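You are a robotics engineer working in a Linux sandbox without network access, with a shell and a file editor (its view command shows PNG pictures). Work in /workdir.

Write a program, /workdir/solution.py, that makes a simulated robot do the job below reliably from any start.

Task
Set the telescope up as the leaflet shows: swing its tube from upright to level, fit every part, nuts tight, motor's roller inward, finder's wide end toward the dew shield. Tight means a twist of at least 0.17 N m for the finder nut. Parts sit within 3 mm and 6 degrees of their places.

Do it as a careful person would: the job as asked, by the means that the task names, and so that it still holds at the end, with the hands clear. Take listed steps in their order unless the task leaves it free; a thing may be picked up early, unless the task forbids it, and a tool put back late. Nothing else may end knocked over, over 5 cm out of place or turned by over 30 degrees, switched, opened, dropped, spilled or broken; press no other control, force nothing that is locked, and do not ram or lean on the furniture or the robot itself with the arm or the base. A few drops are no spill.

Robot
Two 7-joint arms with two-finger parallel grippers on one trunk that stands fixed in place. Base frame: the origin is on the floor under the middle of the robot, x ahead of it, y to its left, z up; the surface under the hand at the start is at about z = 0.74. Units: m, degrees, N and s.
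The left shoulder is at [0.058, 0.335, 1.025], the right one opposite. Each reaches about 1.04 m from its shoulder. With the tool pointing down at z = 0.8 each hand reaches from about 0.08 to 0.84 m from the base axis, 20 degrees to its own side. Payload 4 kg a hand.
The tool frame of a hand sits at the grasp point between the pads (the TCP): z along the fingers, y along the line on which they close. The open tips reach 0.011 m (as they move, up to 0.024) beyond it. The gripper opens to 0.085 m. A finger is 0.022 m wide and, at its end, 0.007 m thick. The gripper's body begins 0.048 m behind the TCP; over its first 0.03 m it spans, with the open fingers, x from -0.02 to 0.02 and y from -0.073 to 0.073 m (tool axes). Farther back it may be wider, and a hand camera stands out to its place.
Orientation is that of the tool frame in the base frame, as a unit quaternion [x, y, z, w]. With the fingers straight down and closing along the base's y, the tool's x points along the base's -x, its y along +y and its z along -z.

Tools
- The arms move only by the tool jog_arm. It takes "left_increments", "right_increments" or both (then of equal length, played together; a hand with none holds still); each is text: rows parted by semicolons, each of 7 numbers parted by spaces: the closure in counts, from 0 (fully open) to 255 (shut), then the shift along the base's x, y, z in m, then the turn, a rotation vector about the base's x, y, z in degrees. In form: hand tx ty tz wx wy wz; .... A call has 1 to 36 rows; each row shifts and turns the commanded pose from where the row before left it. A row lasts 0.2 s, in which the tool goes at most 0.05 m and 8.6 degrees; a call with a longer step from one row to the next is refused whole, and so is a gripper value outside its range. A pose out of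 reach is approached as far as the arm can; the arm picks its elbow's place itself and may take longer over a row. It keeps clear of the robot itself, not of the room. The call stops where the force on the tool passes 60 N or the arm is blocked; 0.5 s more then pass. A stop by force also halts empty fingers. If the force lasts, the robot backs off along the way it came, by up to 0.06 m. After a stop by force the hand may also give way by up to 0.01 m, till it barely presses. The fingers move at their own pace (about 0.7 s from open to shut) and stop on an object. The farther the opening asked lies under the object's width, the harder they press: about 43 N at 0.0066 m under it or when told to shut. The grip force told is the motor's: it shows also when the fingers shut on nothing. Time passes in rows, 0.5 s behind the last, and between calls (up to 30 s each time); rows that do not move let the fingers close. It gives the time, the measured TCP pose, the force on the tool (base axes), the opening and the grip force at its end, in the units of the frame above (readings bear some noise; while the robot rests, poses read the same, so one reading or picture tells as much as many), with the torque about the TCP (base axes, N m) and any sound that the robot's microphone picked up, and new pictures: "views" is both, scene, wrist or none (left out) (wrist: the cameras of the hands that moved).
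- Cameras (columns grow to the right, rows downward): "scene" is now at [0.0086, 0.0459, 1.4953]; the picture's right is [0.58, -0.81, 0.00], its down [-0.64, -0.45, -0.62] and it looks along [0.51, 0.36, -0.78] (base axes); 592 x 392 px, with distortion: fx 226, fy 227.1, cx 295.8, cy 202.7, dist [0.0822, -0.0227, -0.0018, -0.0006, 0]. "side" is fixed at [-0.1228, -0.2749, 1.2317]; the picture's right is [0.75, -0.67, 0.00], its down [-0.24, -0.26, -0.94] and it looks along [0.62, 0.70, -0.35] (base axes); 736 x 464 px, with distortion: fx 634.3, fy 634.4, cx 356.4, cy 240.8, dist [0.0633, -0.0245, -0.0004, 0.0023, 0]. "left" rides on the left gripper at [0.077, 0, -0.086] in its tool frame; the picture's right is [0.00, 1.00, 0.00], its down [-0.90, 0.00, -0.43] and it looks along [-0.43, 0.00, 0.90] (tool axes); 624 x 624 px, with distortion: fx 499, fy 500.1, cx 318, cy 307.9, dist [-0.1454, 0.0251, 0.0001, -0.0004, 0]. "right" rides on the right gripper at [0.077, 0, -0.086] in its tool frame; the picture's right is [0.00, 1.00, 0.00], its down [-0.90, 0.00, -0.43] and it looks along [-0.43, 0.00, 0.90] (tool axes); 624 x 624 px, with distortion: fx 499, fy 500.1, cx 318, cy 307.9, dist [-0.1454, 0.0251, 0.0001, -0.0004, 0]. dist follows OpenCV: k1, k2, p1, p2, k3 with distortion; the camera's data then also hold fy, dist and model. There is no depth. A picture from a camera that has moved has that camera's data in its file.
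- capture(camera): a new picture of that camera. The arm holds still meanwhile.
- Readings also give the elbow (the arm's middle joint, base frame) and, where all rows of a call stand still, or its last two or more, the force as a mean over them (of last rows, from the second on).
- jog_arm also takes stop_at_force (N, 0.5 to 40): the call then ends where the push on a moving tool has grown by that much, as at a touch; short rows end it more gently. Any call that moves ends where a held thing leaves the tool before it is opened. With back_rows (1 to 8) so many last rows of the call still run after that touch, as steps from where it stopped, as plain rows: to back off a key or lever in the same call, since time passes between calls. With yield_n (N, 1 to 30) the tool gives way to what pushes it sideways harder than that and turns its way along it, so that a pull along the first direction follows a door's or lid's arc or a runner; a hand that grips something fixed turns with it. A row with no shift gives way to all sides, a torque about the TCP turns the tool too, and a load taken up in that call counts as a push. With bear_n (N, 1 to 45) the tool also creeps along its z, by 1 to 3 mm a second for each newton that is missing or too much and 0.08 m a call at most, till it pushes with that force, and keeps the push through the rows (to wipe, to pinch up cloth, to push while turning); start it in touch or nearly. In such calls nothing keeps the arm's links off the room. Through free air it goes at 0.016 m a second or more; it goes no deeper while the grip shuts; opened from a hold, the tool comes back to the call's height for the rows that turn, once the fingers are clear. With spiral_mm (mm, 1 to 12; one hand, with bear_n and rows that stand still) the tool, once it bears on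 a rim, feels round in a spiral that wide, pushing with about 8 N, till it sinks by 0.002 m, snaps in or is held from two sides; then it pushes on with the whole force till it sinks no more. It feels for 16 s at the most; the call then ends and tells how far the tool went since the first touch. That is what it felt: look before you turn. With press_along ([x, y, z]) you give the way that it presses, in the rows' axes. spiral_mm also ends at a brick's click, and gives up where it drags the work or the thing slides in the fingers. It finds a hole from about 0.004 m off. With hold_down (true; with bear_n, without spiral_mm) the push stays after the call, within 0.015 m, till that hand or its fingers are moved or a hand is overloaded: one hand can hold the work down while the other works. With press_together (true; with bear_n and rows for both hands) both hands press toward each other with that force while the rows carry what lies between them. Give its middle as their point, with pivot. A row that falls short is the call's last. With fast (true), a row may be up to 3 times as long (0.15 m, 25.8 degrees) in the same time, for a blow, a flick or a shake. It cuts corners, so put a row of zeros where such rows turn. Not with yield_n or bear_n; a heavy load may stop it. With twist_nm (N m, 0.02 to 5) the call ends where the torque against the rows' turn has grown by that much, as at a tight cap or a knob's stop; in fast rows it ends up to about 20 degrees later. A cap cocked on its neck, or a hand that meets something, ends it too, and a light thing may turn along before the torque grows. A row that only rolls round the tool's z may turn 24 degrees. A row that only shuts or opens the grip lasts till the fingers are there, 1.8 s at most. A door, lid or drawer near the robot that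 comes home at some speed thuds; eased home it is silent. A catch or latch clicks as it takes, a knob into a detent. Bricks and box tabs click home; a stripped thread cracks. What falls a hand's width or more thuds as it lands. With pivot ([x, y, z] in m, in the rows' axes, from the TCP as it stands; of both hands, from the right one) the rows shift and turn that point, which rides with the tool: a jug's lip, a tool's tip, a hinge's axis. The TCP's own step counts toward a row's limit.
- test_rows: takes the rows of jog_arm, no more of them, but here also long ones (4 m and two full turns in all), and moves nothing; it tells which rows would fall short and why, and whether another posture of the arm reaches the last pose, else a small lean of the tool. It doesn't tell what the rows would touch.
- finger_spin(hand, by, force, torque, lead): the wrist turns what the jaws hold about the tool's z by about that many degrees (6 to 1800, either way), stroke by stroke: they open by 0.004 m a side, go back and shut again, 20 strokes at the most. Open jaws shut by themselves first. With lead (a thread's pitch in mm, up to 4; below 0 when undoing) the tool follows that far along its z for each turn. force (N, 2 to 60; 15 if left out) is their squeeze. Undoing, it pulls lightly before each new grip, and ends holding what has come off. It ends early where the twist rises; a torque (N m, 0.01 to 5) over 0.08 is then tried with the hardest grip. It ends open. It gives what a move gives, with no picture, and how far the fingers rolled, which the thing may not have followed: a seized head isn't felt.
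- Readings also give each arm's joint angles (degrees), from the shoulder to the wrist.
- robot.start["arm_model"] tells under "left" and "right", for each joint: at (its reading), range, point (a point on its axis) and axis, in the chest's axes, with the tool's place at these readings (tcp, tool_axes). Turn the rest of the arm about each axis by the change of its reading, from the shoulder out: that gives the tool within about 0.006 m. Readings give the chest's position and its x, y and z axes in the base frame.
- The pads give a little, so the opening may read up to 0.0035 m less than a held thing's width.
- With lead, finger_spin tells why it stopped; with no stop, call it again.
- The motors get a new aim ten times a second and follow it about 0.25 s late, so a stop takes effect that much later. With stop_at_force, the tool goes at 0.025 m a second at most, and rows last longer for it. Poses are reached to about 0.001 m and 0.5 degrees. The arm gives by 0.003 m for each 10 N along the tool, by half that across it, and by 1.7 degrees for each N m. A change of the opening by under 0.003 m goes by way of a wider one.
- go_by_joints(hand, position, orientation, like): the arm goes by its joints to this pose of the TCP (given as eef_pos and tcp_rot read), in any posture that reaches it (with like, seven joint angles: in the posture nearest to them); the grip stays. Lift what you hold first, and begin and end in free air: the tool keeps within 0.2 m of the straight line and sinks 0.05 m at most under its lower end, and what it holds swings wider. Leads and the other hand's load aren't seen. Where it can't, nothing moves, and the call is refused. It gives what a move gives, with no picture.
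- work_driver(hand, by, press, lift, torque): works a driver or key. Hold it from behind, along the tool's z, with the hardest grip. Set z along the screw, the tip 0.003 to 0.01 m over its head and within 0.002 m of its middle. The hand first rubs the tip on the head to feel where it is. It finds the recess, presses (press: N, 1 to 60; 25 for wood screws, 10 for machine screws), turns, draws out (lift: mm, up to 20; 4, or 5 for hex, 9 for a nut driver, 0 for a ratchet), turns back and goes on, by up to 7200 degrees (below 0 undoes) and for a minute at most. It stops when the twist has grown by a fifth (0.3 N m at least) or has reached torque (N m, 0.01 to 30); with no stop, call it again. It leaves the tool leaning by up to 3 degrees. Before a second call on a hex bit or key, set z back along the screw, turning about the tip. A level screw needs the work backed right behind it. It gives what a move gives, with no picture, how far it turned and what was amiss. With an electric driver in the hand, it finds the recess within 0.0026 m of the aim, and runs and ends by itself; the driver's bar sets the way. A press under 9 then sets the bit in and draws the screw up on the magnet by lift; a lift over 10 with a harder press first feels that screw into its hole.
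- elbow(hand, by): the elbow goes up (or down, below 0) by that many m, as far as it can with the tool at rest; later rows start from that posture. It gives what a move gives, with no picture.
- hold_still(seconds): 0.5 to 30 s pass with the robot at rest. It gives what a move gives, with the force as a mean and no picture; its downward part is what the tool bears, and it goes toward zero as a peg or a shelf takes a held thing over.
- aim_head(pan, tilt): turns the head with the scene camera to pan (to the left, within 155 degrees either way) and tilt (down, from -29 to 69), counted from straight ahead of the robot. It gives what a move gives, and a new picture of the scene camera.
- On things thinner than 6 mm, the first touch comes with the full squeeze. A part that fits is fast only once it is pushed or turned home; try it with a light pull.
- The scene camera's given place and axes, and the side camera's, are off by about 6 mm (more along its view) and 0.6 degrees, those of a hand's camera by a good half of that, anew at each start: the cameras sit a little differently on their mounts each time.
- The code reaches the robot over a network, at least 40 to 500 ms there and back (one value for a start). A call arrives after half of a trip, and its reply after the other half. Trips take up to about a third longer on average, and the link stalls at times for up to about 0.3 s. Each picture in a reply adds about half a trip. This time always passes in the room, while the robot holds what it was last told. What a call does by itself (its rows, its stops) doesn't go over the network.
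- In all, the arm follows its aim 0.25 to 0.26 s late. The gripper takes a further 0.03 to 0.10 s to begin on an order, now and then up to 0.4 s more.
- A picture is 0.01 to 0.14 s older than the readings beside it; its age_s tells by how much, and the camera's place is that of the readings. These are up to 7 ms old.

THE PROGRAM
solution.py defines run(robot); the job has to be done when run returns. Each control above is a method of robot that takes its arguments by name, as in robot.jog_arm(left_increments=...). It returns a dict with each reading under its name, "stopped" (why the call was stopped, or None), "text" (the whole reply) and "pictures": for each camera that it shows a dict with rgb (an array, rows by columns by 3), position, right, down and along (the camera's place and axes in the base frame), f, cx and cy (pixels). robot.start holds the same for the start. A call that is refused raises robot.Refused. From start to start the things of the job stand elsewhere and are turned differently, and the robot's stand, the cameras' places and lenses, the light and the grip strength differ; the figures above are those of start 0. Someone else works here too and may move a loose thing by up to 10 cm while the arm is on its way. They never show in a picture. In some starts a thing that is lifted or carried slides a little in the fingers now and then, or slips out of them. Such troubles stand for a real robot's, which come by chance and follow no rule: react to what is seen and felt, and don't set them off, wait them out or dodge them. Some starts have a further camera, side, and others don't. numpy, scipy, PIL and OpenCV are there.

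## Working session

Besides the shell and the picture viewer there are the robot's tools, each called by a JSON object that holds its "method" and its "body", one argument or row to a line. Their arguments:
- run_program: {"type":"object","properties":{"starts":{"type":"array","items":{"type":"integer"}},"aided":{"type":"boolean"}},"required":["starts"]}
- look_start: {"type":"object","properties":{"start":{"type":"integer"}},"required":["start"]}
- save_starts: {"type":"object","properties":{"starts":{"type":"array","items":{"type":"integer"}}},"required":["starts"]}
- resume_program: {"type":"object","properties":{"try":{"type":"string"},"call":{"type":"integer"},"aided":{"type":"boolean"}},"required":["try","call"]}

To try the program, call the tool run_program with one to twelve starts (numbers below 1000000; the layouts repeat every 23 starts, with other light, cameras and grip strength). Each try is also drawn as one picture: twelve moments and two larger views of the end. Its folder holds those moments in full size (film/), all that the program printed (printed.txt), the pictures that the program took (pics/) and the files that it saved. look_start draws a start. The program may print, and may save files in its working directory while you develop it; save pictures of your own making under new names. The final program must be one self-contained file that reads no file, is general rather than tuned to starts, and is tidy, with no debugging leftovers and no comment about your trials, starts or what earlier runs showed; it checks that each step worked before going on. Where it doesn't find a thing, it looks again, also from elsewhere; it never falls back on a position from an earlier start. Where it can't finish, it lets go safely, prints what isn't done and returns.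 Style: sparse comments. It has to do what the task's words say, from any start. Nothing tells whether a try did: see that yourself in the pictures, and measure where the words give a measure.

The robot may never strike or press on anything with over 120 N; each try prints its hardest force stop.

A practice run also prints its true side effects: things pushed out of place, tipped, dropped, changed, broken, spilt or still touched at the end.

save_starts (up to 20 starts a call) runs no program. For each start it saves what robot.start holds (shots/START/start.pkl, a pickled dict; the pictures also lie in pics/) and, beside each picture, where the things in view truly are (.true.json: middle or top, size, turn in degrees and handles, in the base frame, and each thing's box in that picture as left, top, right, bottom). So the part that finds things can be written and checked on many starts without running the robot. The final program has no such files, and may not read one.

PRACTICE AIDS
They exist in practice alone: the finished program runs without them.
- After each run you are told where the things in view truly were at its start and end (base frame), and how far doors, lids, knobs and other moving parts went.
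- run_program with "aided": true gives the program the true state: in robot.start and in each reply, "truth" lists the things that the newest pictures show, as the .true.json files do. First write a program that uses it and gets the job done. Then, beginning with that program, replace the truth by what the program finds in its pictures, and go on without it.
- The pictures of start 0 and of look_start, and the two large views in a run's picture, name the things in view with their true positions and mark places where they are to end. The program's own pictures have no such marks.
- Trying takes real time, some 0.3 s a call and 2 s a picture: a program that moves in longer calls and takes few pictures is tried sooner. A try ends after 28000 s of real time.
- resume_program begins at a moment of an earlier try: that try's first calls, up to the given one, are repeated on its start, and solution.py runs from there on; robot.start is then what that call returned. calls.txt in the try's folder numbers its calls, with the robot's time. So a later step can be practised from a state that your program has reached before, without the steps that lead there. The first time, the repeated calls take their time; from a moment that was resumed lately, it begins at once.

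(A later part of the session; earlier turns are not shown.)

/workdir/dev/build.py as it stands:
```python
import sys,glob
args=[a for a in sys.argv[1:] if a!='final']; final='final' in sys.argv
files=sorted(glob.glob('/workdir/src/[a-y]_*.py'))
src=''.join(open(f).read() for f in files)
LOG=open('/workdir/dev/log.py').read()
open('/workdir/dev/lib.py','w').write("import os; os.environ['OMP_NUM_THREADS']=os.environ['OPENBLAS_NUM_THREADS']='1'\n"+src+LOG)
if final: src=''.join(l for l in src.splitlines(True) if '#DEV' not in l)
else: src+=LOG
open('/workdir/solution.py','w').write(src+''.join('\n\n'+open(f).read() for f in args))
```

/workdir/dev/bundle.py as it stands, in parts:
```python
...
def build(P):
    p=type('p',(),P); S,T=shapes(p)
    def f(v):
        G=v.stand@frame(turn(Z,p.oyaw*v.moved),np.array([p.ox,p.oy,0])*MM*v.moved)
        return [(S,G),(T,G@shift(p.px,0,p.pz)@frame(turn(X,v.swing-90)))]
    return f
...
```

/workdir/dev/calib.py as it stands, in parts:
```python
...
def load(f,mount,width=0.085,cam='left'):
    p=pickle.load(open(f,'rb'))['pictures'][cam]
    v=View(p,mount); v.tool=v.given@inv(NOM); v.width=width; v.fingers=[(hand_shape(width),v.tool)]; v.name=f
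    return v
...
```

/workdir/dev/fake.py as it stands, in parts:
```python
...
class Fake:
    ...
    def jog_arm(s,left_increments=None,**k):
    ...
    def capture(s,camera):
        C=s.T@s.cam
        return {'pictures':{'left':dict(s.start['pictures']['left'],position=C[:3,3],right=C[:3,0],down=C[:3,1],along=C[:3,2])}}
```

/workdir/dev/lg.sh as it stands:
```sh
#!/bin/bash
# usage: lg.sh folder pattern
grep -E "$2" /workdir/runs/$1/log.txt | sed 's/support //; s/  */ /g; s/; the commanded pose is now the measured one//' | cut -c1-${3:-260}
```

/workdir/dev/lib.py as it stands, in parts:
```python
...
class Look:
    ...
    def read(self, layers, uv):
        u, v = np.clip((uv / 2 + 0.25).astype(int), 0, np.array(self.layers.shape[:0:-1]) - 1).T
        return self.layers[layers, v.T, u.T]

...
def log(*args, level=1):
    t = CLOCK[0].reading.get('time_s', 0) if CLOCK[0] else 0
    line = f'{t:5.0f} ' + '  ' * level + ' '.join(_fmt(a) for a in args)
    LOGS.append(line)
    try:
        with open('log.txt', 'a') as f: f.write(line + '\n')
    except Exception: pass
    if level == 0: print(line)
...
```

```bash
cd /workdir
cat > dev/slips.py <<'E'
import sys,re,glob,pickle,numpy as np
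for f in sorted(sum([glob.glob(f'/workdir/runs/{a}*/log.txt') for a in sys.argv[1:]],[])):
    L=open(f).read().splitlines()
    try: S=pickle.load(open(f[:-7]+'states.pkl','rb'))
    except Exception: continue
    for i,l in enumerate(L):
        if 'TROUBLE' in l and 'slipped' in l:
            t=int(l.split()[0]); name=re.search(r'the (.*) slipped',l).group(1)
            d=S.get(f'T{t}'); 
            if d is None: continue
            p=d['tool'][:3,3]; st=d['stand'][:3,3]
            end=None;n=0
            for m in L[i+1:]:
                if 'seek' in m:
                    n+=1
                    g=re.findall(r'\[([^\]]*)\]',m)
                    if len(g)>1: end=np.array(g[1].split(),float)/1000
                if ' take ' in m or 'STOPPED' in m or 'fitted' in m: break
            print(f.split('/')[-2],name.ljust(15),'at',np.round((p-st)*1000).astype(int),'ended',None if end is None else (np.round((end-st)*1000).astype(int),round(float(np.linalg.norm((end-p)[:2])),2)),'looks',n)
E
python3 dev/slips.py 019 020 021; dev/lg.sh 021_start27 'spin|swing|nut' 190 | sed -n 1,60p | tail -42
```

```text
019_start16 blue eyepiece   at [-165 -150  163] ended (array([-179, -170,   30]), 0.02) looks 1
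019_start16 roller motor    at [-43 119 301] ended (array([-52, 318,  22]), 0.2) looks 1
020_start23 counterweight   at [  37 -299  131] ended (array([  26, -308,   11]), 0.01) looks 1
020_start23 finder nut      at [ -16 -126  326] ended (array([ -74, -177,    7]), 0.08) looks 1
020_start23 barlow lens     at [ -96 -154  230] ended (array([-178, -171,   20]), 0.08) looks 1
020_start23 barlow lens     at [-180 -170   93] ended None looks 18
020_start40 keypad          at [-226   87  144] ended (array([-158,   87,   10]), 0.07) looks 1
020_start40 battery pack    at [-95 275 171] ended (array([-104,  307,   17]), 0.03) looks 1
020_start40 dew shield      at [ 72 265  99] ended (array([ 23, 294,  29]), 0.06) looks 1
021_start27 green eyepiece  at [ -72 -243  190] ended (array([ -85, -257,   26]), 0.02) looks 1
021_start27 red eyepiece    at [ -97 -401  262] ended (array([ -23, -460,    9]), 0.09) looks 1
021_start28 red eyepiece    at [-189  -31  126] ended (array([-191,  -35,   30]), 0.0) looks 1
021_start31 green eyepiece  at [ 102 -363  312] ended (array([ 226, -410,    9]), 0.13) looks 1
021_start31 counterweight   at [-164 -148  152] ended (array([-159, -177,   11]), 0.03) looks 1
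021_start31 counterweight   at [ -32 -203  272] ended (array([ -51, -199,   11]), 0.02) looks 1
021_start31 counterweight   at [ -35 -202  268] ended (array([ -41, -233,   11]), 0.03) looks 1
021_start32 roller motor    at [-99 246 102] ended (array([-100,  246,   20]), 0.0) looks 1
021_start32 counterweight   at [ -27 -157  344] ended (array([  -6, -226,   16]), 0.07) looks 1
021_start32 counterweight   at [ -26 -286  179] ended (array([ -70, -265,   16]), 0.05) looks 1
021_start32 barlow lens     at [ 43 144 391] ended (array([-253, -169,   11]), 0.43) looks 19
 444 stand [-0.2 -0.3 0.0] swing 89.9 0.741
 446 stand [-0.1 -0.3 0.0] swing 89.8 0.715
 485 stand [-0.5 0.1 -0.1] swing 90 0.672
 487 stand [0.1 -0.4 -0.2] swing 89.9 0.697
 527 stand [0.2 -0.4 0.1] swing 90.2 0.801
 529 stand [-0.0 -0.1 0.1] swing 90.1 0.782
 562 stand [0.1 0.2 0.2] swing 89.7 0.791
 564 stand [0.1 0.2 0.2] swing 89.6 0.79
 573 take finder nut grip 0.46 way 0.868 lean 12.1 q [13.1 21.4 0.0 122.4 0.5 48.3 1.4]
 609 stand [-0.6 -0.2 -0.2] swing 90 0.752
 610 stand [-0.2 -0.2 -0.1] swing 90 0.75
 619 seated? finder nut [-0.5 -0.1 0.2] 0.402 0.646 0.913
 689 spin [-0.7 -0.2 5.6] fingers rolled: 790.0 | strokes: 5
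 752 spin [-1.6 0.2 4.1] fingers rolled: 770.0 | strokes: 5
 823 spin [-0.4 -0.3 3.8] fingers rolled: 685.0 | strokes: 6
 884 spin [-0.5 -0.0 5.8] fingers rolled: 292.0 | strokes: 7 | stopped: the twist at the wrist rose to the torque asked for
 904 last spin [0.0 0.4 6.5] fingers rolled: 150.0 | strokes: 3
 908 seated? finder nut [-0.2 -0.5 1.5] 0.273 0.522 0.868
 908 finder nut fitted
 908 take finder nut grip 0.46 way 1.25 lean 11.9 q [-33.0 18.2 0.0 128.0 -11.5 43.4 -32.9]
 951 stand [-0.1 0.2 0.1] swing 89.9 0.685
 953 stand [-0.3 0.2 0.1] swing 90 0.663
 962 seated? finder nut [-0.7 0.4 0.2] 0.286 0.629 0.876
 1045 spin [-0.6 -0.1 5.9] fingers rolled: 820.0 | strokes: 6
 1106 spin [-0.1 -0.3 4.3] fingers rolled: 720.0 | strokes: 5
 1177 spin [-0.1 0.2 2.4] fingers rolled: 685.0 | strokes: 6
 1238 spin [0.3 -0.2 3.8] fingers rolled: 339.0 | strokes: 7
 1315 spin [-0.1 0.2 6.6] fingers rolled: 365.0 | strokes: 8
 1339 spin [0.3 0.8 5.8] fingers rolled: 136.0 | strokes: 3 | stopped: the twist at the wrist rose to the torque asked for
 1357 last spin [0.7 -0.4 8.6] fingers rolled: 31.0 | strokes: 1 | stopped: the grip shut on nothing
 1361 seated? finder nut [0.5 0.7 -0.7] 0.196 0.465 0.859
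 1361 finder nut fitted
 1391 stand [0.5 0.1 0.0] swing 88.9 0.737
 1393 stand [0.2 0.1 0.1] swing 88.4 0.715
 1432 stand [0.8 -0.2 0.2] swing 88.3 0.682
 1434 stand [0.3 -0.0 0.1] swing 88.3 0.686
 1562 stand [-0.5 0.1 -0.2] swing 88.4 0.683
 1564 stand [-0.1 0.1 -0.1] swing 88.4 0.683
 1608 stand [-0.0 0.2 -0.1] swing 88.3 0.716
 1608 inspect finder nut 2 0.406 0.813
 1608 inspect finder nut 2 0.42 0.821
 1622 stand [-0.2 0.3 -0.1] swing 88.7 0.742
```

```bash
cd /workdir && for s in 28 29 30 31 32; do echo $s; dev/lg.sh 021_start$s 'spin|seated. finder nut' 150 | sed 's/fingers rolled: //; s/strokes: //; s/the twist at the wrist rose to the torque asked for/TWIST/' | cut -c1-90; done; grep -n "NUT\b\|^BRACKET\|PITCH\|TWIST\|RAIL" src/b_model.py; sed -n '/^class Arm/,$p' src/e_arm.py
```

```text
28
 607 seated? finder nut [0.4 -0.3 0.1] 0.19 0.53 0.921
 675 spin [-0.4 0.4 6.2] 780.0 | 5
 735 spin [-0.4 0.6 4.5] 750.0 | 5
 801 spin [-0.3 0.5 3.1] 656.0 | 6 | stopped: TWIST
 814 last spin [-0.3 0.4 3.3] 2.0 | 2 | stopped: TWIST
 818 seated? finder nut [-0.3 -0.0 1.2] 0.398 0.552 0.865
 857 seated? finder nut [0.1 0.4 -1.0] 0.314 0.543 0.897
 931 spin [-0.5 0.0 5.2] 770.0 | 5
 991 spin [-0.5 -0.2 3.8] 740.0 | 5
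 1057 spin [-0.9 0.1 2.2] 656.0 | 6 | stopped: TWIST
 1070 last spin [-0.9 0.4 2.3] 1.0 | 2 | stopped: TWIST
 1074 seated? finder nut [-0.2 -1.0 0.5] 0.589 0.502 0.84
29
 726 seated? finder nut [0.3 -0.6 1.2] 0.0699 0.588 0.92
 796 spin [-0.5 -0.0 5.3] 770.0 | 5
 858 spin [-0.2 -0.0 4.0] 760.0 | 5
 924 spin [-0.8 0.8 3.3] 656.0 | 6 | stopped: TWIST
 937 last spin [-0.9 1.1 3.3] 1.0 | 2 | stopped: TWIST
 942 seated? finder nut [0.2 -0.6 1.4] 0.277 0.522 0.872
 994 seated? finder nut [0.2 -0.2 0.2] 0.725 0.613 0.832
 1063 spin [-0.5 0.1 5.4] 760.0 | 5
 1123 spin [-0.2 -0.3 3.9] 413.0 | 7
 1182 spin [-0.8 0.2 2.4] 700.0 | 5
 1221 spin [-0.1 -0.8 2.3] 295.0 | 4 | stopped: TWIST
 1234 last spin [-0.2 -0.6 2.4] 1.0 | 2 | stopped: TWIST
 1239 seated? finder nut [-0.1 -0.3 0.6] 0.57 0.507 0.873
30
 624 seated? finder nut [-0.6 -0.9 1.2] 0.184 0.705 0.874
 714 spin [0.2 -0.1 4.8] 1030.0 | 6
 774 spin [-0.2 0.4 3.4] 750.0 | 5
 824 spin [0.1 0.1 2.6] 399.0 | 5 | stopped: TWIST
 838 last spin [-0.0 0.1 2.7] 2.0 | 2 | stopped: TWIST
 842 seated? finder nut [1.1 0.9 0.9] 0.00872 0.542 0.891
 854 seated? finder nut [0.6 0.7 0.1] 0.652 0.544 0.838
 896 seated? finder nut [-0.1 0.4 0.4] 0.0782 0.579 0.908
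 971 spin [-0.4 -0.9 6.4] 850.0 | 6
 1031 spin [-0.1 -0.1 4.9] 720.0 | 5
 1096 spin [-0.4 -1.2 3.5] 578.0 | 6 | stopped: TWIST
 1109 last spin [-0.5 -1.1 3.6] 1.0 | 2 | stopped: TWIST
 1113 seated? finder nut [0.3 -0.2 0.1] 0.233 0.547 0.859
31
 947 seated? finder nut [-0.3 0.0 -0.1] 0.35 0.692 0.897
 1026 spin [-0.4 0.0 4.7] 920.0 | 6
 1085 spin [-0.5 0.4 3.4] 720.0 | 5
 1148 spin [0.1 -0.1 2.7] 541.0 | 6 | stopped: TWIST
 1161 last spin [0.2 -0.2 2.9] 2.0 | 2 | stopped: TWIST
 1165 seated? finder nut [0.5 -0.0 1.3] 0.156 0.461 0.943
 1224 seated? finder nut [-0.0 -0.1 0.1] 0.543 0.621 0.883
 1300 spin [-0.6 -0.2 5.2] 910.0 | 6
 1361 spin [0.6 -0.4 4.0] 720.0 | 5
 1425 spin [-0.4 -0.4 3.4] 541.0 | 6 | stopped: TWIST
 1437 last spin [-0.5 -0.3 3.5] 1.0 | 2 | stopped: TWIST
 1441 seated? finder nut [0.0 -0.2 0.8] 0.462 0.499 0.898
32
 818 seated? finder nut [-0.2 0.5 0.2] 0.314 0.516 0.891
 892 spin [-0.0 0.2 4.7] 1010.0 | 6
 952 spin [-0.2 0.6 3.7] 720.0 | 5
 1005 spin [0.4 -0.1 3.0] 425.0 | 5 | stopped: TWIST
 1017 last spin [0.4 0.0 3.2] 2.0 | 2 | stopped: TWIST
 1022 seated? finder nut [0.5 -0.9 2.0] 0.173 0.521 0.883
 1031 seated? finder nut [-0.0 -0.4 -0.1] 0.209 0.558 0.865
 1133 seated? finder nut [-0.4 -0.2 -0.5] 0.844 0.677 0.828
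 1210 spin [-0.4 -0.1 3.4] 1000.0 | 6
 1271 spin [0.0 0.5 2.4] 720.0 | 5
 1324 spin [-0.4 0.5 2.2] 450.0 | 5 | stopped: TWIST
 1337 last spin [-0.1 0.2 2.3] 1.0 | 2 | stopped: TWIST
 1341 seated? finder nut [0.4 -0.9 0.5] 0.868 0.484 0.847
61:STUD, PEG, DIAGONAL, RAIL, PEG_FOOT, FLANGE, CELL_END = 48, -95, 144.9, 30.2, 27.8, -123.6, -157.8
62:CELL_WIDTH, PITCH, TWIST = 50.4 * MM, 1.0, 0.24
67:     block(23.8, 123.6, (20, RAIL), 'black', rounding=1), block(23.8, 25.7, (20, PEG_FOOT), 'black', 0, PEG, 1),
69:     disc(3, (RAIL, 48.3), 'steel', 0, STUD), disc(3, (RAIL, 48.3), 'steel', 0, -STUD),
105:BRACKET = Shape([block(122, 24, (0, 6), 'orange', rounding=0.6), block(27, 17, (6, SOCKET_FLOOR), 'orange')]
108:NUT = Shape([disc(7.5, (0, 4), 'brass', bore=3), disc(12.5, (4, 14.5), 'brass', bore=3, rounding=0.5)])
class Arm:
    """The left arm's readings and plain moves. aim is the commanded pose, which the tool follows within a mm."""

    def __init__(self, robot):
        self.robot, self.reading = robot, dict(robot.start)
        self.kinematics = Kinematics(robot.start, 'left')
        self.mount = Mount()
        self.cameras = [inv(self.tool) @ View(robot.start['pictures']['left'], self.mount).given]
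        self.camera = self.cameras[0]
        self.aim, self.grip = self.tool, closure(self.width)

    @property
    def tool(self):
        return frame(Rotation.from_quat(self.reading['left_tcp_rot']).as_matrix(), self.reading['left_eef_pos'])

    @property
    def joints(self):
        return np.radians(self.reading['left_joint angles'])

    @property
    def width(self):
        return self.reading['left_width']

    @property
    def force(self):
        return np.array(self.reading['left_wrist_force'])

    def call(self, control, aim=None, **arguments):
        """Makes a call that should end at the aim; returns why it was stopped, or None."""
        try:
            reply = getattr(self.robot, control)(**arguments)
        except self.robot.Refused as refusal:
            raise Refusal(f'{control} was refused: {refusal}')
        self.reading.update(reply)
        if aim is not None and not reply['stopped'] and not close(aim, self.tool, 2.5 * MM, 1.1): log('lag', control, mmdeg(difference(self.tool, aim)), np.degrees(self.joints).round(), level=3)  #DEV
        if reply.get('sound') or 'sound' in reply['text']: log('SOUND', [l for l in reply['text'].splitlines() if 'sound' in l], level=3)  #DEV
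        self.aim = self.tool if aim is None or reply['stopped'] or not close(aim, self.tool, 4 * MM, 1.5) else aim
        return reply['stopped']

    def follow(self, poses, pace=0.045, spin=8.4, rest=0, **options):
        rows, last = [], self.aim
        for T in poses:
            step = difference(T, last)
            n = int(max(1, np.ceil(np.linalg.norm(step[:3]) / pace), np.ceil(np.degrees(np.linalg.norm(step[3:])) / spin)))
            text = f'{self.grip} ' + ' '.join(f'{v / n:.6f}' for v in (*step[:3], *np.degrees(step[3:])))
            rows += [(text, nudged(last, step * (i + 1) / n)) for i in range(n)]
            last = T
        rows += [(f'{self.grip} 0 0 0 0 0 0', last)] * rest
        for i in range(0, len(rows), 36):
            texts, aims = zip(*rows[i:i + 36])
            stopped = self.call('jog_arm', aims[-1], left_increments=';'.join(texts), **options)
            if stopped:
                return stopped
        return None

    def swing_to(self, T, q):
        try:
            return self.call('go_by_joints', T, hand='left', position=T[:3, 3].tolist(),
                             orientation=Rotation.from_matrix(T[:3, :3]).as_quat().tolist(), like=np.degrees(q).tolist())
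        except Refusal:
            log('refused', np.degrees(q))  #DEV
            return self.follow([*self.kinematics.chain(joint_line(self.joints, q, 0.08))[2][1:-1], T])

    def set_grip(self, counts):
        self.grip = counts
        self.follow([], rest=1)

    def view(self):
        view = View(self.robot.capture(camera='left')['pictures']['left'], self.mount)
        self.cameras.append(inv(self.tool) @ view.given)
        self.camera = nudged(self.camera, np.median([difference(T, self.camera) for T in self.cameras], 0))
        view.tool = view.given @ inv(self.camera)
        view.fingers = [(hand_shape(self.width), view.tool)]
        log('pic', len(self.cameras) - 1, 'w', self.width, level=2); dump(len(self.cameras) - 1)  #DEV
        return view
```

```bash
cd /workdir && grep -n "finger_spin" runs/021_start27/calls.txt | cut -d: -f2 | tr '\n' ';'; echo; python3 - <<'E'
import pickle
S=pickle.load(open('/workdir/runs/021_start27/states.pkl','rb'))
print([(k,round(v['time'])) for k,v in S.items() if 600<v['time']<1000])
E
sed -n '/^class Kinematics/,/^class Arm/p' src/e_arm.py | head -120; cat src/g_plan.py
```

```text
323 688.6 s finger_spin;324 752.0 s finger_spin;325 822.9 s finger_spin;326 884.1 s finger_spin;327 904.2 s finger_spin;364 1045.2 s finger_spin;365 1106.5 s finger_spin;366 1176.7 s finger_spin;367 1238.2 s finger_spin;368 1315.1 s finger_spin;369 1339.3 s finger_spin;370 1356.7 s finger_spin;
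[(76, 609), (77, 610), (78, 619), (79, 908), (80, 934), (81, 938), (82, 942), (83, 951), (84, 953), (85, 962)]
class Kinematics:
    def __init__(self, start, side):
        model = start['arm_model'][side]
        chest = frame(np.array(start['chest axes'], float).T, start['chest position'])
        self.zero = np.radians(model['at'])
        self.limits = np.radians(np.array(model['range']) + np.outer([8, 8, 8, 3, 8, 5, 8], [1, -1]))
        self.limits[3, 0] = np.radians(22)
        self.points, self.axes = apply(chest, model['point']), unit(np.array(model['axis']) @ chest[:3, :3].T)
        self.tool = chest @ frame(Rotation.from_matrix(np.array(model['tool_axes']).T).as_matrix(), model['tcp'])
        self.cross = np.array([np.cross(a, np.eye(3)).T for a in self.axes])
        self.shoulder = self.points[1]

    def chain(self, Q):
        """Joint points, joint axes and tool poses for rows of joint angles."""
        n = len(Q)
        R, t = np.tile(np.eye(3), (n, 1, 1)), np.zeros((n, 3))
        points, axes = np.empty((n, 7, 3)), np.empty((n, 7, 3))
        for j, K in enumerate(self.cross):
            points[:, j], axes[:, j] = R @ self.points[j] + t, R @ self.axes[j]
            a = (Q[:, j] - self.zero[j])[:, None, None]
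            R = R @ (np.eye(3) + np.sin(a) * K + (1 - np.cos(a)) * (K @ K))
            t = points[:, j] - R @ self.points[j]
        tools = np.tile(np.eye(4), (n, 1, 1))
        tools[:, :3, :3], tools[:, :3, 3] = R @ self.tool[:3, :3], R @ self.tool[:3, 3] + t
        return points, axes, tools

    def settle(self, T, Q, rounds=20):
        """From each row of Q, the joint angles that reach T with the third joint kept; and which do."""
        Q, free = np.array(Q, float), [0, 1, 3, 4, 5, 6]
        for _ in range(rounds):
            points, axes, tools = self.chain(Q)
            error = np.c_[T[:3, 3] - tools[:, :3, 3],
                          0.3 * Rotation.from_matrix(T[:3, :3] @ tools[:, :3, :3].transpose(0, 2, 1)).as_rotvec()]
            reached = np.abs(error).max(1) < 1e-4
            if reached.all():
                break
            J = np.concatenate([np.cross(axes, tools[:, None, :3, 3] - points), 0.3 * axes], 2)[:, free]
            step = np.linalg.solve(J @ J.transpose(0, 2, 1) + 1e-4 * np.eye(6), J @ error[..., None])[..., 0]
            Q[:, free] += step / np.maximum(1, np.abs(step).max(1, keepdims=True) / 0.7)
        return Q, reached

    def allowed(self, Q):
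        return ((Q >= self.limits[:, 0]) & (Q <= self.limits[:, 1])).all(-1)

    def strain(self, Q):
        room = np.minimum(Q - self.limits[:, 0], self.limits[:, 1] - Q)
        straight_wrist = np.maximum(0, 1 - np.abs(Q[..., 5]) / 0.35)
        return (np.abs(Q[..., 2]) + 0.4 * np.abs(Q[..., 4]) + 1.5 * straight_wrist + (Q[..., 5] < 0)
                + (np.maximum(0, 1 - room / 0.3) ** 2).sum(-1))

    def postures(self, T):
        """Joint angles that reach T with the elbow up, the easiest first."""
        wrist = T[:3, 3] - 0.31 * T[:3, 2] - self.shoulder
        reach = np.linalg.norm(wrist)
        if not 0.245 < reach < 0.73:
            return []
        bend = np.arccos(np.clip((reach ** 2 - 0.42 ** 2 - 0.314 ** 2) / (2 * 0.42 * 0.314), -1, 1))
        lean = np.arccos(wrist[2] / reach) - np.arcsin(0.314 * np.sin(bend) / reach)
        seeds = np.array([[-np.arctan2(wrist[1], wrist[0]), lean, swivel, bend, 0, 0.9, 0]
                          for swivel in (0, -0.5, 0.5, -1, 1)])
        _, axes, tools = self.chain(seeds)
        for seed, axis, tool in zip(seeds, axes, tools):
            x = align(T[:3, 2], tool[:3, 2]) @ T[:3, 0]
            seed[6] = np.arctan2(np.cross(tool[:3, 0], x) @ axis[6], tool[:3, 0] @ x)
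        Q, reached = self.settle(T, seeds)
        Q = np.vstack([Q[reached], Q[reached] * [1, 1, 1, 1, 1, -1, 1] + np.pi * np.array([0, 0, 0, 0, 1, 0, 1])])
        Q = (Q + np.pi) % (2 * np.pi) - np.pi
        Q = Q[self.allowed(Q) & (np.abs(Q[:, 4]) < 2.1)]
        return list(Q[np.argsort(self.strain(Q))])

    def near(self, T, q, swivels=(0,)):
        """The joint angles for T that continue from q with the first of these turns of the third joint that works, or None."""
        Q, reached = self.settle(T, q + np.outer(swivels, np.eye(7)[2]))
        return next(iter(Q[reached & self.allowed(Q) & (np.abs(Q - q).max(1) < 1.2)]), None)


def closure(width):
    return int(np.clip(round(np.interp(width, [0.0001, 0.0284, 0.0524, 0.085], [255, 170, 100, 0])), 0, 255))


class Arm:


# ---------------------------------------------------------------- planning

class Body:
    """The arm as balls, with its fingers at some opening and perhaps a load (shape, pose in the tool)."""

    def __init__(self, kinematics, width, load=None):
        self.kinematics = kinematics
        _, self.points, self.radii = hand_at(int(round(np.clip(width, 0, 0.085) / MM)))
        if load:
            self.points = np.vstack([self.points, apply(load[1], load[0].points)])
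            self.radii = np.r_[self.radii, np.zeros(len(load[0].points))]

    def gap(self, T, obstacles, q=None, cap=0.04):
        P = apply(T, self.points)
        for shape, pose in obstacles:
            cap = shape.clearance(pose, P, self.radii, cap)
        return cap if q is None else self.link_gap(q, obstacles, cap)

    def link_gap(self, q, obstacles, cap=0.04):
        joints = self.kinematics.chain(q[None])[0][0]
        P = np.vstack([np.linspace(joints[2], joints[3], 4), np.linspace(joints[3], joints[5], 10)])
        for shape, pose in obstacles:
            if shape is not SHOULDER:
                cap = shape.clearance(pose, P, np.full(len(P), 0.055), cap)
        return cap


def joint_line(a, b, step):
    return np.linspace(a, b, 2 + int(np.abs(b - a).max() / step))


def route(body, start, goal, obstacles, clutter, toll, room, extra):
    """Legs (posture, whether the tool goes straight) that keep clear of obstacles and above the clutter, or None."""
    kinematics = body.kinematics
    ends = kinematics.chain(np.array([start, goal]))[2]
    groups = [(group, margin, np.array([body.gap(T, group, q) for T, q in zip(ends, (start, goal))]))
              for group, margin in ((obstacles, room), (clutter, 0.0))]

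    def clear(a, b):
        Q = np.unique(joint_line(a, b, 0.035), axis=0)
        tools = kinematics.chain(Q)[2]
        for i in np.argsort(np.arange(len(Q)) % 6, kind='stable'):
            away = np.array([np.linalg.norm(difference(tools[i], T) * [1, 1, 1, 0.05, 0.05, 0.05]) for T in ends])
            if any(body.gap(tools[i], group, Q[i]) < min(margin, (gaps - 2 * MM + 0.5 * away).min())
                   for group, margin, gaps in groups):
                return False
        return True

    def clear_straight(a, b, end):
        (A, B), needed = kinematics.chain(np.array([a, b]))[2], min(groups[0][2][end] - 2.5 * MM, 8 * MM)
        line = np.linspace(A, B, 2 + int(np.linalg.norm(B[:3, 3] - A[:3, 3]) / 0.01))
        return all(body.gap(pose, obstacles, cap=0.01) > needed for pose in line)

    # The tool goes straight between an end and its shifts, and by the joints between all other postures.
    nodes, shift_of = [start, goal], [0, 1]
    for end, q in enumerate((start, goal, (start + goal) / 2)):
        for posture, shifted in postures_above(kinematics, q):
            nodes.append(posture)
            shift_of.append(end if shifted and end < 2 else len(nodes))
    random = np.random.default_rng(0)
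    for q in random.choice(nodes, extra):
        nodes.append(np.clip(q + random.normal(size=7) * [0.35, 0.15, 0, 0.2, 0.15, 0.25, 0.3], *kinematics.limits.T))
        shift_of.append(len(nodes))
    nodes, straight, checked = np.array(nodes), np.equal.outer(shift_of, shift_of), set()
    free = np.array([clear(q, q) for q in nodes])
    lengths = np.abs(nodes[:, None] - nodes).max(2) + 0.3 * np.linalg.norm(nodes[:, None] - nodes, axis=2) + 0.4
    tolls = toll(kinematics.chain(nodes)[2][:, :3, 3])
    lengths = (np.where(straight, 0.4, 1) * lengths + tolls + tolls[:, None]) * (straight | np.outer(free, free))
    while len(checked) < 200 + 5 * extra:
        previous, path = dijkstra(lengths, indices=1, return_predecessors=True)[1], [0]
        if previous[0] < 0:
            break
        while path[-1] != 1:
            path.append(previous[path[-1]])
        legs = list(zip(path, path[1:]))
        for a, b in [leg for leg in legs if leg not in checked]:
            checked.add((a, b))
            if not (clear_straight(nodes[a], nodes[b], shift_of[a]) if straight[a, b] else clear(nodes[a], nodes[b])):
                lengths[a, b] = lengths[b, a] = 0
                break
        else:
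            return [(q, straight[a, b]) for a, b in legs
                    for q in ([nodes[b]] if straight[a, b] else straight_legs(kinematics, nodes[a], nodes[b]))]
    return None


def postures_above(kinematics, q):
    """Postures higher than q, farther back or aside, and whether the tool is merely shifted in them."""
    T = kinematics.chain(q[None])[2][0]
    inward, back = unit((kinematics.shoulder - T[:3, 3]) * [1, 1, 0]), -T[:3, 2]
    moves = [0.06 * Z, 0.14 * Z, 0.24 * Z, 0.07 * back, 0.14 * back, 0.1 * (Z + inward), 0.2 * (Z + 0.6 * inward),
             0.06 * Z - 0.1 * X, 0.14 * back - 0.05 * X, 0.14 * back + 0.12 * Z, 0.26 * Z - 0.06 * X,
             *np.array([(-0.02, -0.07, 0.04), (-0.02, -0.11, 0.07), (-0.02, 0.09, 0.06)])]
    lifts = ((0.15, 0), (0.3, 0.15), (0.3, -0.1), (0.5, 0.3), (0.5, 0), (0.75, 0.45), (0.75, 0.1), (1.0, 0.5))
    shifted = [kinematics.near(moved(T, move), q, (0, 0.25, -0.25, 0.5, -0.5)) for move in moves]
    raised = [np.clip(q + [0, -lean, 0, fold, 0, lean - fold, 0], *kinematics.limits.T) for lean, fold in lifts]
    return [(posture, True) for posture in shifted if posture is not None] + [(posture, False) for posture in raised]


def straight_legs(kinematics, a, b):
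    """Postures from a to b between which the tool neither bows far out nor sags."""
    P = kinematics.chain(np.linspace(a, b, 11))[2][:, :3, 3]
    bow = np.linalg.norm(P - np.linspace(P[0], P[-1], 11), axis=1).max()
    if bow < 0.13 and P[:, 2].min() > P[[0, -1], 2].min() - 0.025:
        return [b]
    return straight_legs(kinematics, a, (a + b) / 2) + straight_legs(kinematics, (a + b) / 2, b)


def viewpoints(camera, shoulder, target, distance, toward):
    """(cost, tool pose) from which the hand camera looks at the target from about this direction."""
    outward = unit((target - shoulder) * [1, 1, 0])
    directions = [toward] + [turn(Z, swing) @ turn(np.cross(outward, Z), lean) @ Z
                             for lean in (15, 30, 45) for swing in range(0, 360, 45)] + [Z]
    for direction, roll, farther in itertools.product(directions, (0, -45, 45, -90, 90, 180), (1, 1.15, 1.3)):
        along = -unit(direction)
        right = unit(np.cross(turn(Z, roll) @ -outward, along))
        pose = frame(np.column_stack([right, np.cross(along, right), along]), target - along * distance * farther)
        yield angle_between(direction, toward) / 15 + abs(roll) / 180 + 5 * (farther - 1), pose @ inv(camera)
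```

```bash
cd /workdir && cat > solution.py <<'E'
import numpy as np
def run(robot):
    def say(tag,r):
        print(tag, 'z %.1f'%(r['left_eef_pos'][2]*1000), 'xy',np.round(np.array(r['left_eef_pos'][:2])*1000,1),'w %.1f'%(r['left_width']*1000),'gf',r['left_gripper_force'],'F',r['left_wrist_force'],'Tz',r['left_torque'][2],'j7',r['left_joint angles'][6], r.get('fingers rolled'), r.get('strokes'), (r['stopped'] or '')[:60])
    say('start',robot.start)
    r=robot.jog_arm(left_increments='255 0 0 0 0 0 0;255 0 0 0 0 0 0;255 0 0 0 0 0 0'); say('shut',r)
    for i in range(8):
        r=robot.jog_arm(left_increments='255 0 0 0 0 0 -5;255 0 0 0 0 0 0;255 0 0 0 0 0 0;255 0 0 0 0 0 0'); say('roll',r)
    r=robot.jog_arm(left_increments='150 0 0 0 0 0 0'); say('open',r)
    r=robot.jog_arm(left_increments=';'.join(['150 0 0 0 0 0 8']*5)); say('back',r)
    r=robot.finger_spin(hand='left',by=400,lead=1.0,force=25,torque=0.19); say('spin.19',r); print(r['text'][-300:])
    r=robot.finger_spin(hand='left',by=60,lead=1.0,force=60,torque=0.24); say('spin.24',r)
    r=robot.jog_arm(left_increments='255 0 0 0 0 0 0;255 0 0 0 0 0 0;255 0 0 0 0 0 0'); say('shut',r)
    for i in range(6):
        r=robot.jog_arm(left_increments='255 0 0 0 0 0 -4;255 0 0 0 0 0 0;255 0 0 0 0 0 0;255 0 0 0 0 0 0'); say('roll',r)
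E
```

```text
(no output)
```

{"method": "resume_program", "body": {
  "try": "021_start27",
  "call": 325
}}

```text
start 27: the program ran to its end; ended at 867 s after 20 calls; force stops 0; side effects: scope nut1 is still touched; picture: runs/022_start27/film.png
truly, at the start (base frame, m): roller motor middle [0.272, 0.502, 0.77], turned 53.0 degrees; battery pack middle [0.291, 0.741, 0.766], turned 61.0 degrees; keypad middle [0.271, 0.61, 0.76], turned 44.0 degrees; blue eyepiece middle [0.62, 0.163, 0.769], turned 52.0 degrees; green eyepiece middle [0.3, 0.111, 0.775], turned -109.0 degrees; red eyepiece middle [0.346, 0.001, 0.773], turned 128.0 degrees; barlow lens middle [0.65, 0.299, 0.77], turned 36.0 degrees; counterweight middle [0.255, 0.209, 0.76], turned 159.0 degrees; dew shield middle [0.52, 0.675, 0.781], turned -5.0 degrees; finder bracket middle [0.499, 0.167, 0.764], turned -4.0 degrees; finder scope middle [0.424, 0.717, 0.772], turned -32.0 degrees; finder nut middle [0.294, 0.414, 0.756], turned 137.0 degrees; finder nut middle [0.306, 0.274, 0.756], turned 118.0 degrees; telescope tube middle [0.488, 0.412, 0.956], turned to -0.0 degrees (shut 0.0, open 90.0); telescope stand middle [0.45, 0.41, 0.857], turned -90.0 degrees; telescope leaflet middle [0.709, 0.667, 0.873], turned -87.0 degrees
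truly, at the end (base frame, m): roller motor middle [0.419, 0.463, 0.949], turned -90.0 degrees; battery pack middle [0.402, 0.537, 0.784], turned 90.0 degrees; keypad middle [0.402, 0.404, 0.778], turned 90.0 degrees; blue eyepiece middle [0.402, 0.34, 0.798], turned -23.0 degrees; green eyepiece middle [0.402, 0.282, 0.795], turned 38.0 degrees; red eyepiece middle [0.346, 0.001, 0.773], turned 128.0 degrees; barlow lens middle [0.65, 0.299, 0.77], turned 36.0 degrees; counterweight middle [0.49, 0.315, 0.988], turned 130.0 degrees; dew shield middle [0.49, 0.256, 0.948], turned 11.0 degrees; finder bracket middle [0.491, 0.41, 0.994], turned 90.0 degrees; finder scope middle [0.424, 0.717, 0.772], turned -32.0 degrees; finder nut middle [0.294, 0.414, 0.756], turned 137.0 degrees; finder nut middle [0.49, 0.362, 0.992], turned -34.0 degrees; telescope tube middle [0.488, 0.403, 0.951], turned to 90.0 degrees (shut 0.0, open 90.0); telescope stand middle [0.45, 0.41, 0.857], turned -90.0 degrees; telescope board middle [0.405, 0.41, 0.75], turned -90.0 degrees
truly, parts that move: telescope tube turns from 0 (shut) to 90 (open) degrees: -0 at the start, -0 to 90 on the way, 90 at the end
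start z 1018.0 xy [489.7 361.8] w 37.5 gf 0.1 F [-0.3, -0.4, -0.1] Tz -0.03 j7 124.5 685.0 6 
shut z 1018.1 xy [489.7 361.8] w 24.0 gf 22.2 F [-0.6, -0.6, -0.8] Tz -0.01 j7 124.5 None None 
roll z 1018.1 xy [489.7 361.9] w 24.8 gf 21.8 F [0.3, -0.1, 0.4] Tz 0.08 j7 129.0 None None 
roll z 1018.1 xy [489.6 361.9] w 24.7 gf 22.4 F [-0.8, -0.2, -0.3] Tz 0.15 j7 133.4 None None 
roll z 1018.1 xy [489.7 362. ] w 24.7 gf 21.9 F [0.3, -0.1, -0.4] Tz 0.11 j7 138.0 None None 
roll z 1018.2 xy [489.7 362. ] w 24.7 gf 22.2 F [-0.2, -0.2, 0.8] Tz 0.03 j7 142.7 None None 
roll z 1018.2 xy [489.5 361.9] w 24.7 gf 21.6 F [-0.6, 0.6, 0.0] Tz 0.02 j7 147.2 None None 
roll z 1018.1 xy [490. 362.] w 23.9 gf 21.8 F [-1.7, 2.0, 3.3] Tz 0.06 j7 151.2 None None 
roll z 1018.0 xy [490.1 362. ] w 24.2 gf 21.9 F [1.9, 1.0, 0.4] Tz 0.17 j7 155.6 None None 
roll z 1017.9 xy [489.1 361.6] w 24.7 gf 21.8 F [0.4, 2.4, 0.9] Tz 0.11 j7 159.9 None None 
open z 1018.2 xy [489.8 360.8] w 34.8 gf 0.1 F [0.6, -0.2, 0.3] Tz 0.02 j7 160.3 None None 
back z 1018.2 xy [489.9 362.3] w 34.8 gf 0.1 F [-0.1, 0.5, 0.0] Tz 0.03 j7 124.4 None None 
spin.19 z 1017.5 xy [490.6 362.1] w 37.7 gf 0.1 F [-0.2, -0.3, 0.9] Tz 0.0 j7 129.0 2.0 2 the twist at the wrist rose to the torque asked for
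 27.6, 19.3, 43.8, -9.5, 109.6, 136.7]
right_elbow: [0.2464, -0.3938, 1.397]
chest position: [-0.0, 0.0001, 1.0248]
chest axes: [[1.0, 0.0, 0.0], [0.0, 1.0, 0.0], [0.0, 0.0, 1.0]]
head pan, tilt: [32.3, 59.5]
fingers rolled: 2.0
strokes: 2
stopped: the twist at the wrist rose to the torque asked for
spin.24 z 1017.2 xy [490.5 361.3] w 37.7 gf 0.1 F [-0.1, 0.3, 0.1] Tz 0.0 j7 175.2 60.0 1 
shut z 1017.3 xy [490.5 361.3] w 24.5 gf 22.1 F [0.4, -0.4, -0.2] Tz 0.03 j7 175.2 None None 
roll z 1017.4 xy [490.3 361.4] w 24.9 gf 21.9 F [-1.1, 0.3, -0.9] Tz 0.11 j7 175.2 None None 
roll z 1017.5 xy [490.5 361.2] w 24.9 gf 21.6 F [-0.9, -1.0, 0.0] Tz 0.16 j7 175.0 None None 
roll z 1017.6 xy [490.3 361.2] w 24.9 gf 22.1 F [-0.5, -0.2, -0.3] Tz 0.06 j7 174.8 None None 
roll z 1017.7 xy [490.2 361.3] w 24.9 gf 21.4 F [-0.5, 0.2, -0.4] Tz 0.04 j7 175.2 None None 
roll z 1017.9 xy [490.2 361.2] w 24.9 gf 22.0 F [-2.9, -0.5, -0.3] Tz 0.03 j7 175.1 None None 
roll z 1018.0 xy [490.3 361.2] w 24.7 gf 22.2 F [-2.5, -1.5, -0.3] Tz -0.01 j7 175.3 None None
```

```bash
cd /workdir
cat > solution.py <<'E'
import numpy as np
def run(robot):
    def say(tag,r):
        print(tag, 'z %.1f'%(r['left_eef_pos'][2]*1000),'w %.1f'%(r['left_width']*1000),'F',r['left_wrist_force'],'j7',r['left_joint angles'][6], r.get('fingers rolled'), r.get('strokes'), (r['stopped'] or '')[:30])
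    Z='255 0 0 0 0 0 0'
    def sweep(tag):
        robot.jog_arm(left_increments=';'.join([Z]*3)); out=[]
        for i in range(18):
            r=robot.jog_arm(left_increments=f'255 0 0 0 0 0 -2.5;{Z};{Z};{Z}'); out.append(r['left_torque'][2])
        print(tag,'z %.1f'%(r['left_eef_pos'][2]*1000),out)
        robot.jog_arm(left_increments='150 0 0 0 0 0 0')
        robot.jog_arm(left_increments=';'.join(['150 0 0 0 0 0 7.5']*6))
    robot.jog_arm(left_increments=';'.join(['150 0 0 0 0 0 7.5']*8))
    sweep('as is')
    robot.jog_arm(left_increments='150 0 0 -0.0035 0 0 0'); sweep('3.5 lower')
    robot.jog_arm(left_increments='150 0 0 -0.003 0 0 0'); sweep('6.5 lower')
    robot.jog_arm(left_increments='150 0 0 0.003 0 0 0')
    for t in (0.18,0.2,0.22,0.24,0.2,0.18):
        r=robot.finger_spin(hand='left',by=40,lead=1.0,force=60,torque=t); say(f'spin {t}',r)
E
```

```text
(no output)
```

{"method": "resume_program", "body": {
  "try": "021_start27",
  "call": 325
}}

```text
start 27: the program ran to its end; ended at 1003 s after 73 calls; force stops 0; side effects: none; picture: runs/023_start27/film.png
truly, at the start (base frame, m): roller motor middle [0.272, 0.502, 0.77], turned 53.0 degrees; battery pack middle [0.291, 0.741, 0.766], turned 61.0 degrees; keypad middle [0.271, 0.61, 0.76], turned 44.0 degrees; blue eyepiece middle [0.62, 0.163, 0.769], turned 52.0 degrees; green eyepiece middle [0.3, 0.111, 0.775], turned -109.0 degrees; red eyepiece middle [0.346, 0.001, 0.773], turned 128.0 degrees; barlow lens middle [0.65, 0.299, 0.77], turned 36.0 degrees; counterweight middle [0.255, 0.209, 0.76], turned 159.0 degrees; dew shield middle [0.52, 0.675, 0.781], turned -5.0 degrees; finder bracket middle [0.499, 0.167, 0.764], turned -4.0 degrees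; finder scope middle [0.424, 0.717, 0.772], turned -32.0 degrees; finder nut middle [0.294, 0.414, 0.756], turned 137.0 degrees; finder nut middle [0.306, 0.274, 0.756], turned 118.0 degrees; telescope tube middle [0.488, 0.412, 0.956], turned to -0.0 degrees (shut 0.0, open 90.0); telescope stand middle [0.45, 0.41, 0.857], turned -90.0 degrees; telescope leaflet middle [0.709, 0.667, 0.873], turned -87.0 degrees
truly, at the end (base frame, m): roller motor middle [0.419, 0.463, 0.949], turned -90.0 degrees; battery pack middle [0.401, 0.537, 0.784], turned 90.0 degrees; keypad middle [0.402, 0.404, 0.778], turned 90.0 degrees; blue eyepiece middle [0.402, 0.34, 0.798], turned -23.0 degrees; green eyepiece middle [0.402, 0.282, 0.795], turned 38.0 degrees; red eyepiece middle [0.346, 0.001, 0.773], turned 128.0 degrees; barlow lens middle [0.65, 0.299, 0.77], turned 36.0 degrees; counterweight middle [0.49, 0.314, 0.988], turned 129.0 degrees; dew shield middle [0.49, 0.256, 0.948], turned 11.0 degrees; finder bracket middle [0.491, 0.41, 0.994], turned 90.0 degrees; finder scope middle [0.424, 0.717, 0.772], turned -32.0 degrees; finder nut middle [0.294, 0.414, 0.756], turned 137.0 degrees; finder nut middle [0.49, 0.362, 0.992], turned -39.0 degrees; telescope tube middle [0.487, 0.403, 0.951], turned to 90.0 degrees (shut 0.0, open 90.0); telescope stand middle [0.45, 0.41, 0.857], turned -90.0 degrees; telescope board middle [0.405, 0.41, 0.75], turned -90.0 degrees
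truly, parts that move: telescope tube turns from 0 (shut) to 90 (open) degrees: -0 at the start, -0 to 90 on the way, 90 at the end
as is z 1018.4 [0.15, 0.15, 0.15, 0.1, 0.08, 0.08, 0.08, 0.02, 0.02, 0.06, -0.03, 0.04, 0.09, 0.18, 0.12, 0.13, 0.12, 0.11]
3.5 lower z 1014.7 [0.11, 0.14, 0.15, 0.08, 0.12, 0.11, 0.12, 0.1, 0.07, -0.01, -0.01, -0.07, 0.03, 0.12, 0.18, 0.1, 0.06, 0.09]
6.5 lower z 1011.5 [0.01, 0.12, 0.17, 0.16, 0.12, 0.08, 0.07, 0.08, 0.05, 0.04, 0.0, -0.01, -0.06, 0.1, 0.17, 0.26, 0.08, 0.08]
spin 0.18 z 1015.2 w 37.8 F [-1.1, -0.8, 0.3] j7 78.2 2.0 2 the twist at the wrist rose to
spin 0.2 z 1015.3 w 37.4 F [0.0, 0.1, -0.2] j7 116.4 40.0 2 
spin 0.22 z 1015.6 w 37.7 F [-0.9, 0.5, 0.7] j7 155.2 40.0 2 
spin 0.24 z 1016.4 w 37.3 F [-0.6, 0.7, -0.4] j7 175.0 40.0 2 
spin 0.2 z 1017.0 w 37.5 F [0.9, -0.5, 0.4] j7 118.7 21.0 2 the twist at the wrist rose to
spin 0.18 z 1017.3 w 37.2 F [-0.2, 0.2, -0.2] j7 155.1 40.0 1
```

```bash
cd /workdir && cat > solution.py <<'E'
import numpy as np
def run(robot):
    def yaw():
        r=robot.capture(camera='left')
        return [(t['yaw'],t['centre'][2]) for t in r['truth'] if t['name']=='finder nut' and t['centre'][2]>0.9]
    Z='255 0 0 0 0 0 0'
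    def back(n,step):
        robot.jog_arm(left_increments='150 0 0 0 0 0 0')
        robot.jog_arm(left_increments=';'.join([f'150 0 0 0 0 0 {step}']*n))
    def sweep(tag,n=14):
        robot.jog_arm(left_increments=';'.join([Z]*3)); out=[]
        for i in range(n):
            r=robot.jog_arm(left_increments=f'255 0 0 0 0 0 -2.5;{Z};{Z};{Z}'); out.append(r['left_torque'][2])
        back(5,n/2)
        print(tag,'z %.1f'%(r['left_eef_pos'][2]*1000),out,yaw())
    def quick(tag,step,n,**o):
        r=robot.jog_arm(left_increments=';'.join([Z]*3)); a=r['left_joint angles'][6]
        r=robot.jog_arm(left_increments=';'.join([f'255 0 0 0 0 0 {-step}']*n),**o); d=r['left_joint angles'][6]-a
        back(8,d/8)
        print(tag,'rolled %.1f'%d,'T',r['left_torque'][2],'F',r['left_wrist_force'],(r['stopped'] or '')[:50],yaw())
    back(8,7.5); print(yaw())
    robot.jog_arm(left_increments='150 0 0 -0.0035 0 0 0')
    quick('1deg rows .15',1,36,twist_nm=0.15)
    quick('1deg rows .19',1,36,twist_nm=0.19)
    quick('4deg rows .24',4,10,twist_nm=0.24)
    quick('8deg rows .24',8,5,twist_nm=0.24)
    robot.jog_arm(left_increments='150 0 0 -0.003 0 0 0')
    sweep('deep'); sweep('deep')
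    quick('deep 1deg rows .24',1,36,twist_nm=0.24)
    robot.jog_arm(left_increments='150 0 0 0.003 0 0 0')
    quick('20deg rows .24',20,2,twist_nm=0.24)
    quick('20deg rows',20,2)
    quick('20deg rows',20,2)
E
```

```text
(no output)
```

{"method": "resume_program", "body": {
  "try": "021_start27",
  "call": 325,
  "aided": true
}}

```text
start 27: the program ran to its end; ended at 925 s after 82 calls; force stops 0; side effects: none; picture: runs/024_start27/film.png
truly, at the start (base frame, m): roller motor middle [0.272, 0.502, 0.77], turned 53.0 degrees; battery pack middle [0.291, 0.741, 0.766], turned 61.0 degrees; keypad middle [0.271, 0.61, 0.76], turned 44.0 degrees; blue eyepiece middle [0.62, 0.163, 0.769], turned 52.0 degrees; green eyepiece middle [0.3, 0.111, 0.775], turned -109.0 degrees; red eyepiece middle [0.346, 0.001, 0.773], turned 128.0 degrees; barlow lens middle [0.65, 0.299, 0.77], turned 36.0 degrees; counterweight middle [0.255, 0.209, 0.76], turned 159.0 degrees; dew shield middle [0.52, 0.675, 0.781], turned -5.0 degrees; finder bracket middle [0.499, 0.167, 0.764], turned -4.0 degrees; finder scope middle [0.424, 0.717, 0.772], turned -32.0 degrees; finder nut middle [0.294, 0.414, 0.756], turned 137.0 degrees; finder nut middle [0.306, 0.274, 0.756], turned 118.0 degrees; telescope tube middle [0.488, 0.412, 0.956], turned to -0.0 degrees (shut 0.0, open 90.0); telescope stand middle [0.45, 0.41, 0.857], turned -90.0 degrees; telescope leaflet middle [0.709, 0.667, 0.873], turned -87.0 degrees
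truly, at the end (base frame, m): roller motor middle [0.419, 0.463, 0.949], turned -90.0 degrees; battery pack middle [0.402, 0.537, 0.784], turned 90.0 degrees; keypad middle [0.402, 0.404, 0.778], turned 90.0 degrees; blue eyepiece middle [0.402, 0.34, 0.798], turned -23.0 degrees; green eyepiece middle [0.402, 0.282, 0.795], turned 38.0 degrees; red eyepiece middle [0.346, 0.001, 0.773], turned 128.0 degrees; barlow lens middle [0.65, 0.299, 0.77], turned 36.0 degrees; counterweight middle [0.49, 0.315, 0.988], turned 130.0 degrees; dew shield middle [0.49, 0.256, 0.948], turned 11.0 degrees; finder bracket middle [0.491, 0.41, 0.994], turned 90.0 degrees; finder scope middle [0.424, 0.717, 0.772], turned -32.0 degrees; finder nut middle [0.294, 0.414, 0.756], turned 137.0 degrees; finder nut middle [0.49, 0.362, 0.992], turned -36.0 degrees; telescope tube middle [0.488, 0.403, 0.951], turned to 90.0 degrees (shut 0.0, open 90.0); telescope stand middle [0.45, 0.41, 0.857], turned -90.0 degrees; telescope board middle [0.405, 0.41, 0.75], turned -90.0 degrees
truly, parts that move: telescope tube turns from 0 (shut) to 90 (open) degrees: -0 at the start, -0 to 90 on the way, 90 at the end
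[(-32.0, 0.992)]
1deg rows .15 rolled 0.9 T -0.09 F [0.9, 0.8, 0.4] stopped in row 3 (left hand): the torque grew by t [(-32.0, 0.992)]
1deg rows .19 rolled 2.1 T -0.01 F [-0.3, -0.7, 0.8] stopped in row 3 (left hand): the torque grew by t [(-32.0, 0.992)]
4deg rows .24 rolled 3.0 T 0.06 F [-0.4, 0.9, 0.7] stopped in row 3 (left hand): the torque grew by t [(-32.0, 0.992)]
8deg rows .24 rolled 4.4 T 0.02 F [0.4, -0.2, 0.6] stopped in row 2 (left hand): the torque grew by t [(-32.0, 0.992)]
deep z 1011.8 [0.11, 0.15, 0.1, 0.13, 0.11, 0.12, 0.08, 0.04, 0.04, -0.02, -0.05, 0.04, 0.18, 0.1] [(-34.0, 0.992)]
deep z 1011.7 [0.12, 0.18, 0.17, 0.11, 0.09, 0.13, 0.05, 0.03, 0.02, -0.02, -0.04, -0.05, 0.07, 0.13] [(-35.0, 0.992)]
deep 1deg rows .24 rolled 5.2 T -0.04 F [-0.5, -0.8, -0.1] stopped in row 8 (left hand): the torque grew by t [(-36.0, 0.992)]
20deg rows .24 rolled 26.2 T 0.16 F [-0.3, -1.2, 0.8]  [(-36.0, 0.992)]
20deg rows rolled 22.2 T -0.04 F [-1.6, -1.5, 0.1]  [(-36.0, 0.992)]
20deg rows rolled 25.1 T 0.14 F [1.5, -1.9, 0.7]  [(-36.0, 0.992)]
```

```bash
cd /workdir && cat > solution.py <<'E'
import numpy as np
def run(robot):
    def nut():
        r=robot.capture(camera='left')
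        return [t for t in r['truth'] if t['name']=='finder nut' and t['centre'][2]>0.9][0]
    Z='255 0 0 0 0 0 0'
    def back(n,step):
        robot.jog_arm(left_increments='150 0 0 0 0 0 0')
        robot.jog_arm(left_increments=';'.join([f'150 0 0 0 0 0 {step}']*n))
    def steps(tag,step,n):
        robot.jog_arm(left_increments=';'.join([Z]*3)); out=[]
        for i in range(n):
            r=robot.jog_arm(left_increments=f'255 0 0 0 0 0 {step};{Z};{Z}'); out.append((r['left_torque'][2],nut()['yaw']))
        print(tag,' '.join(f'{a:.2f}@{b:.0f}' for a,b in out))
    back(8,7.5); print(nut())
    robot.jog_arm(left_increments='150 0 0 -0.0035 0 0 0')
    steps('undo',2,16)
    steps('redo',-2,22)
    r=robot.jog_arm(left_increments=';'.join(['255 0 0 0 0 0 -1']*36),twist_nm=0.2); print(r['stopped'])
    robot.jog_arm(left_increments='150 0 0 0 0 0 0')
E
```

```text
(no output)
```

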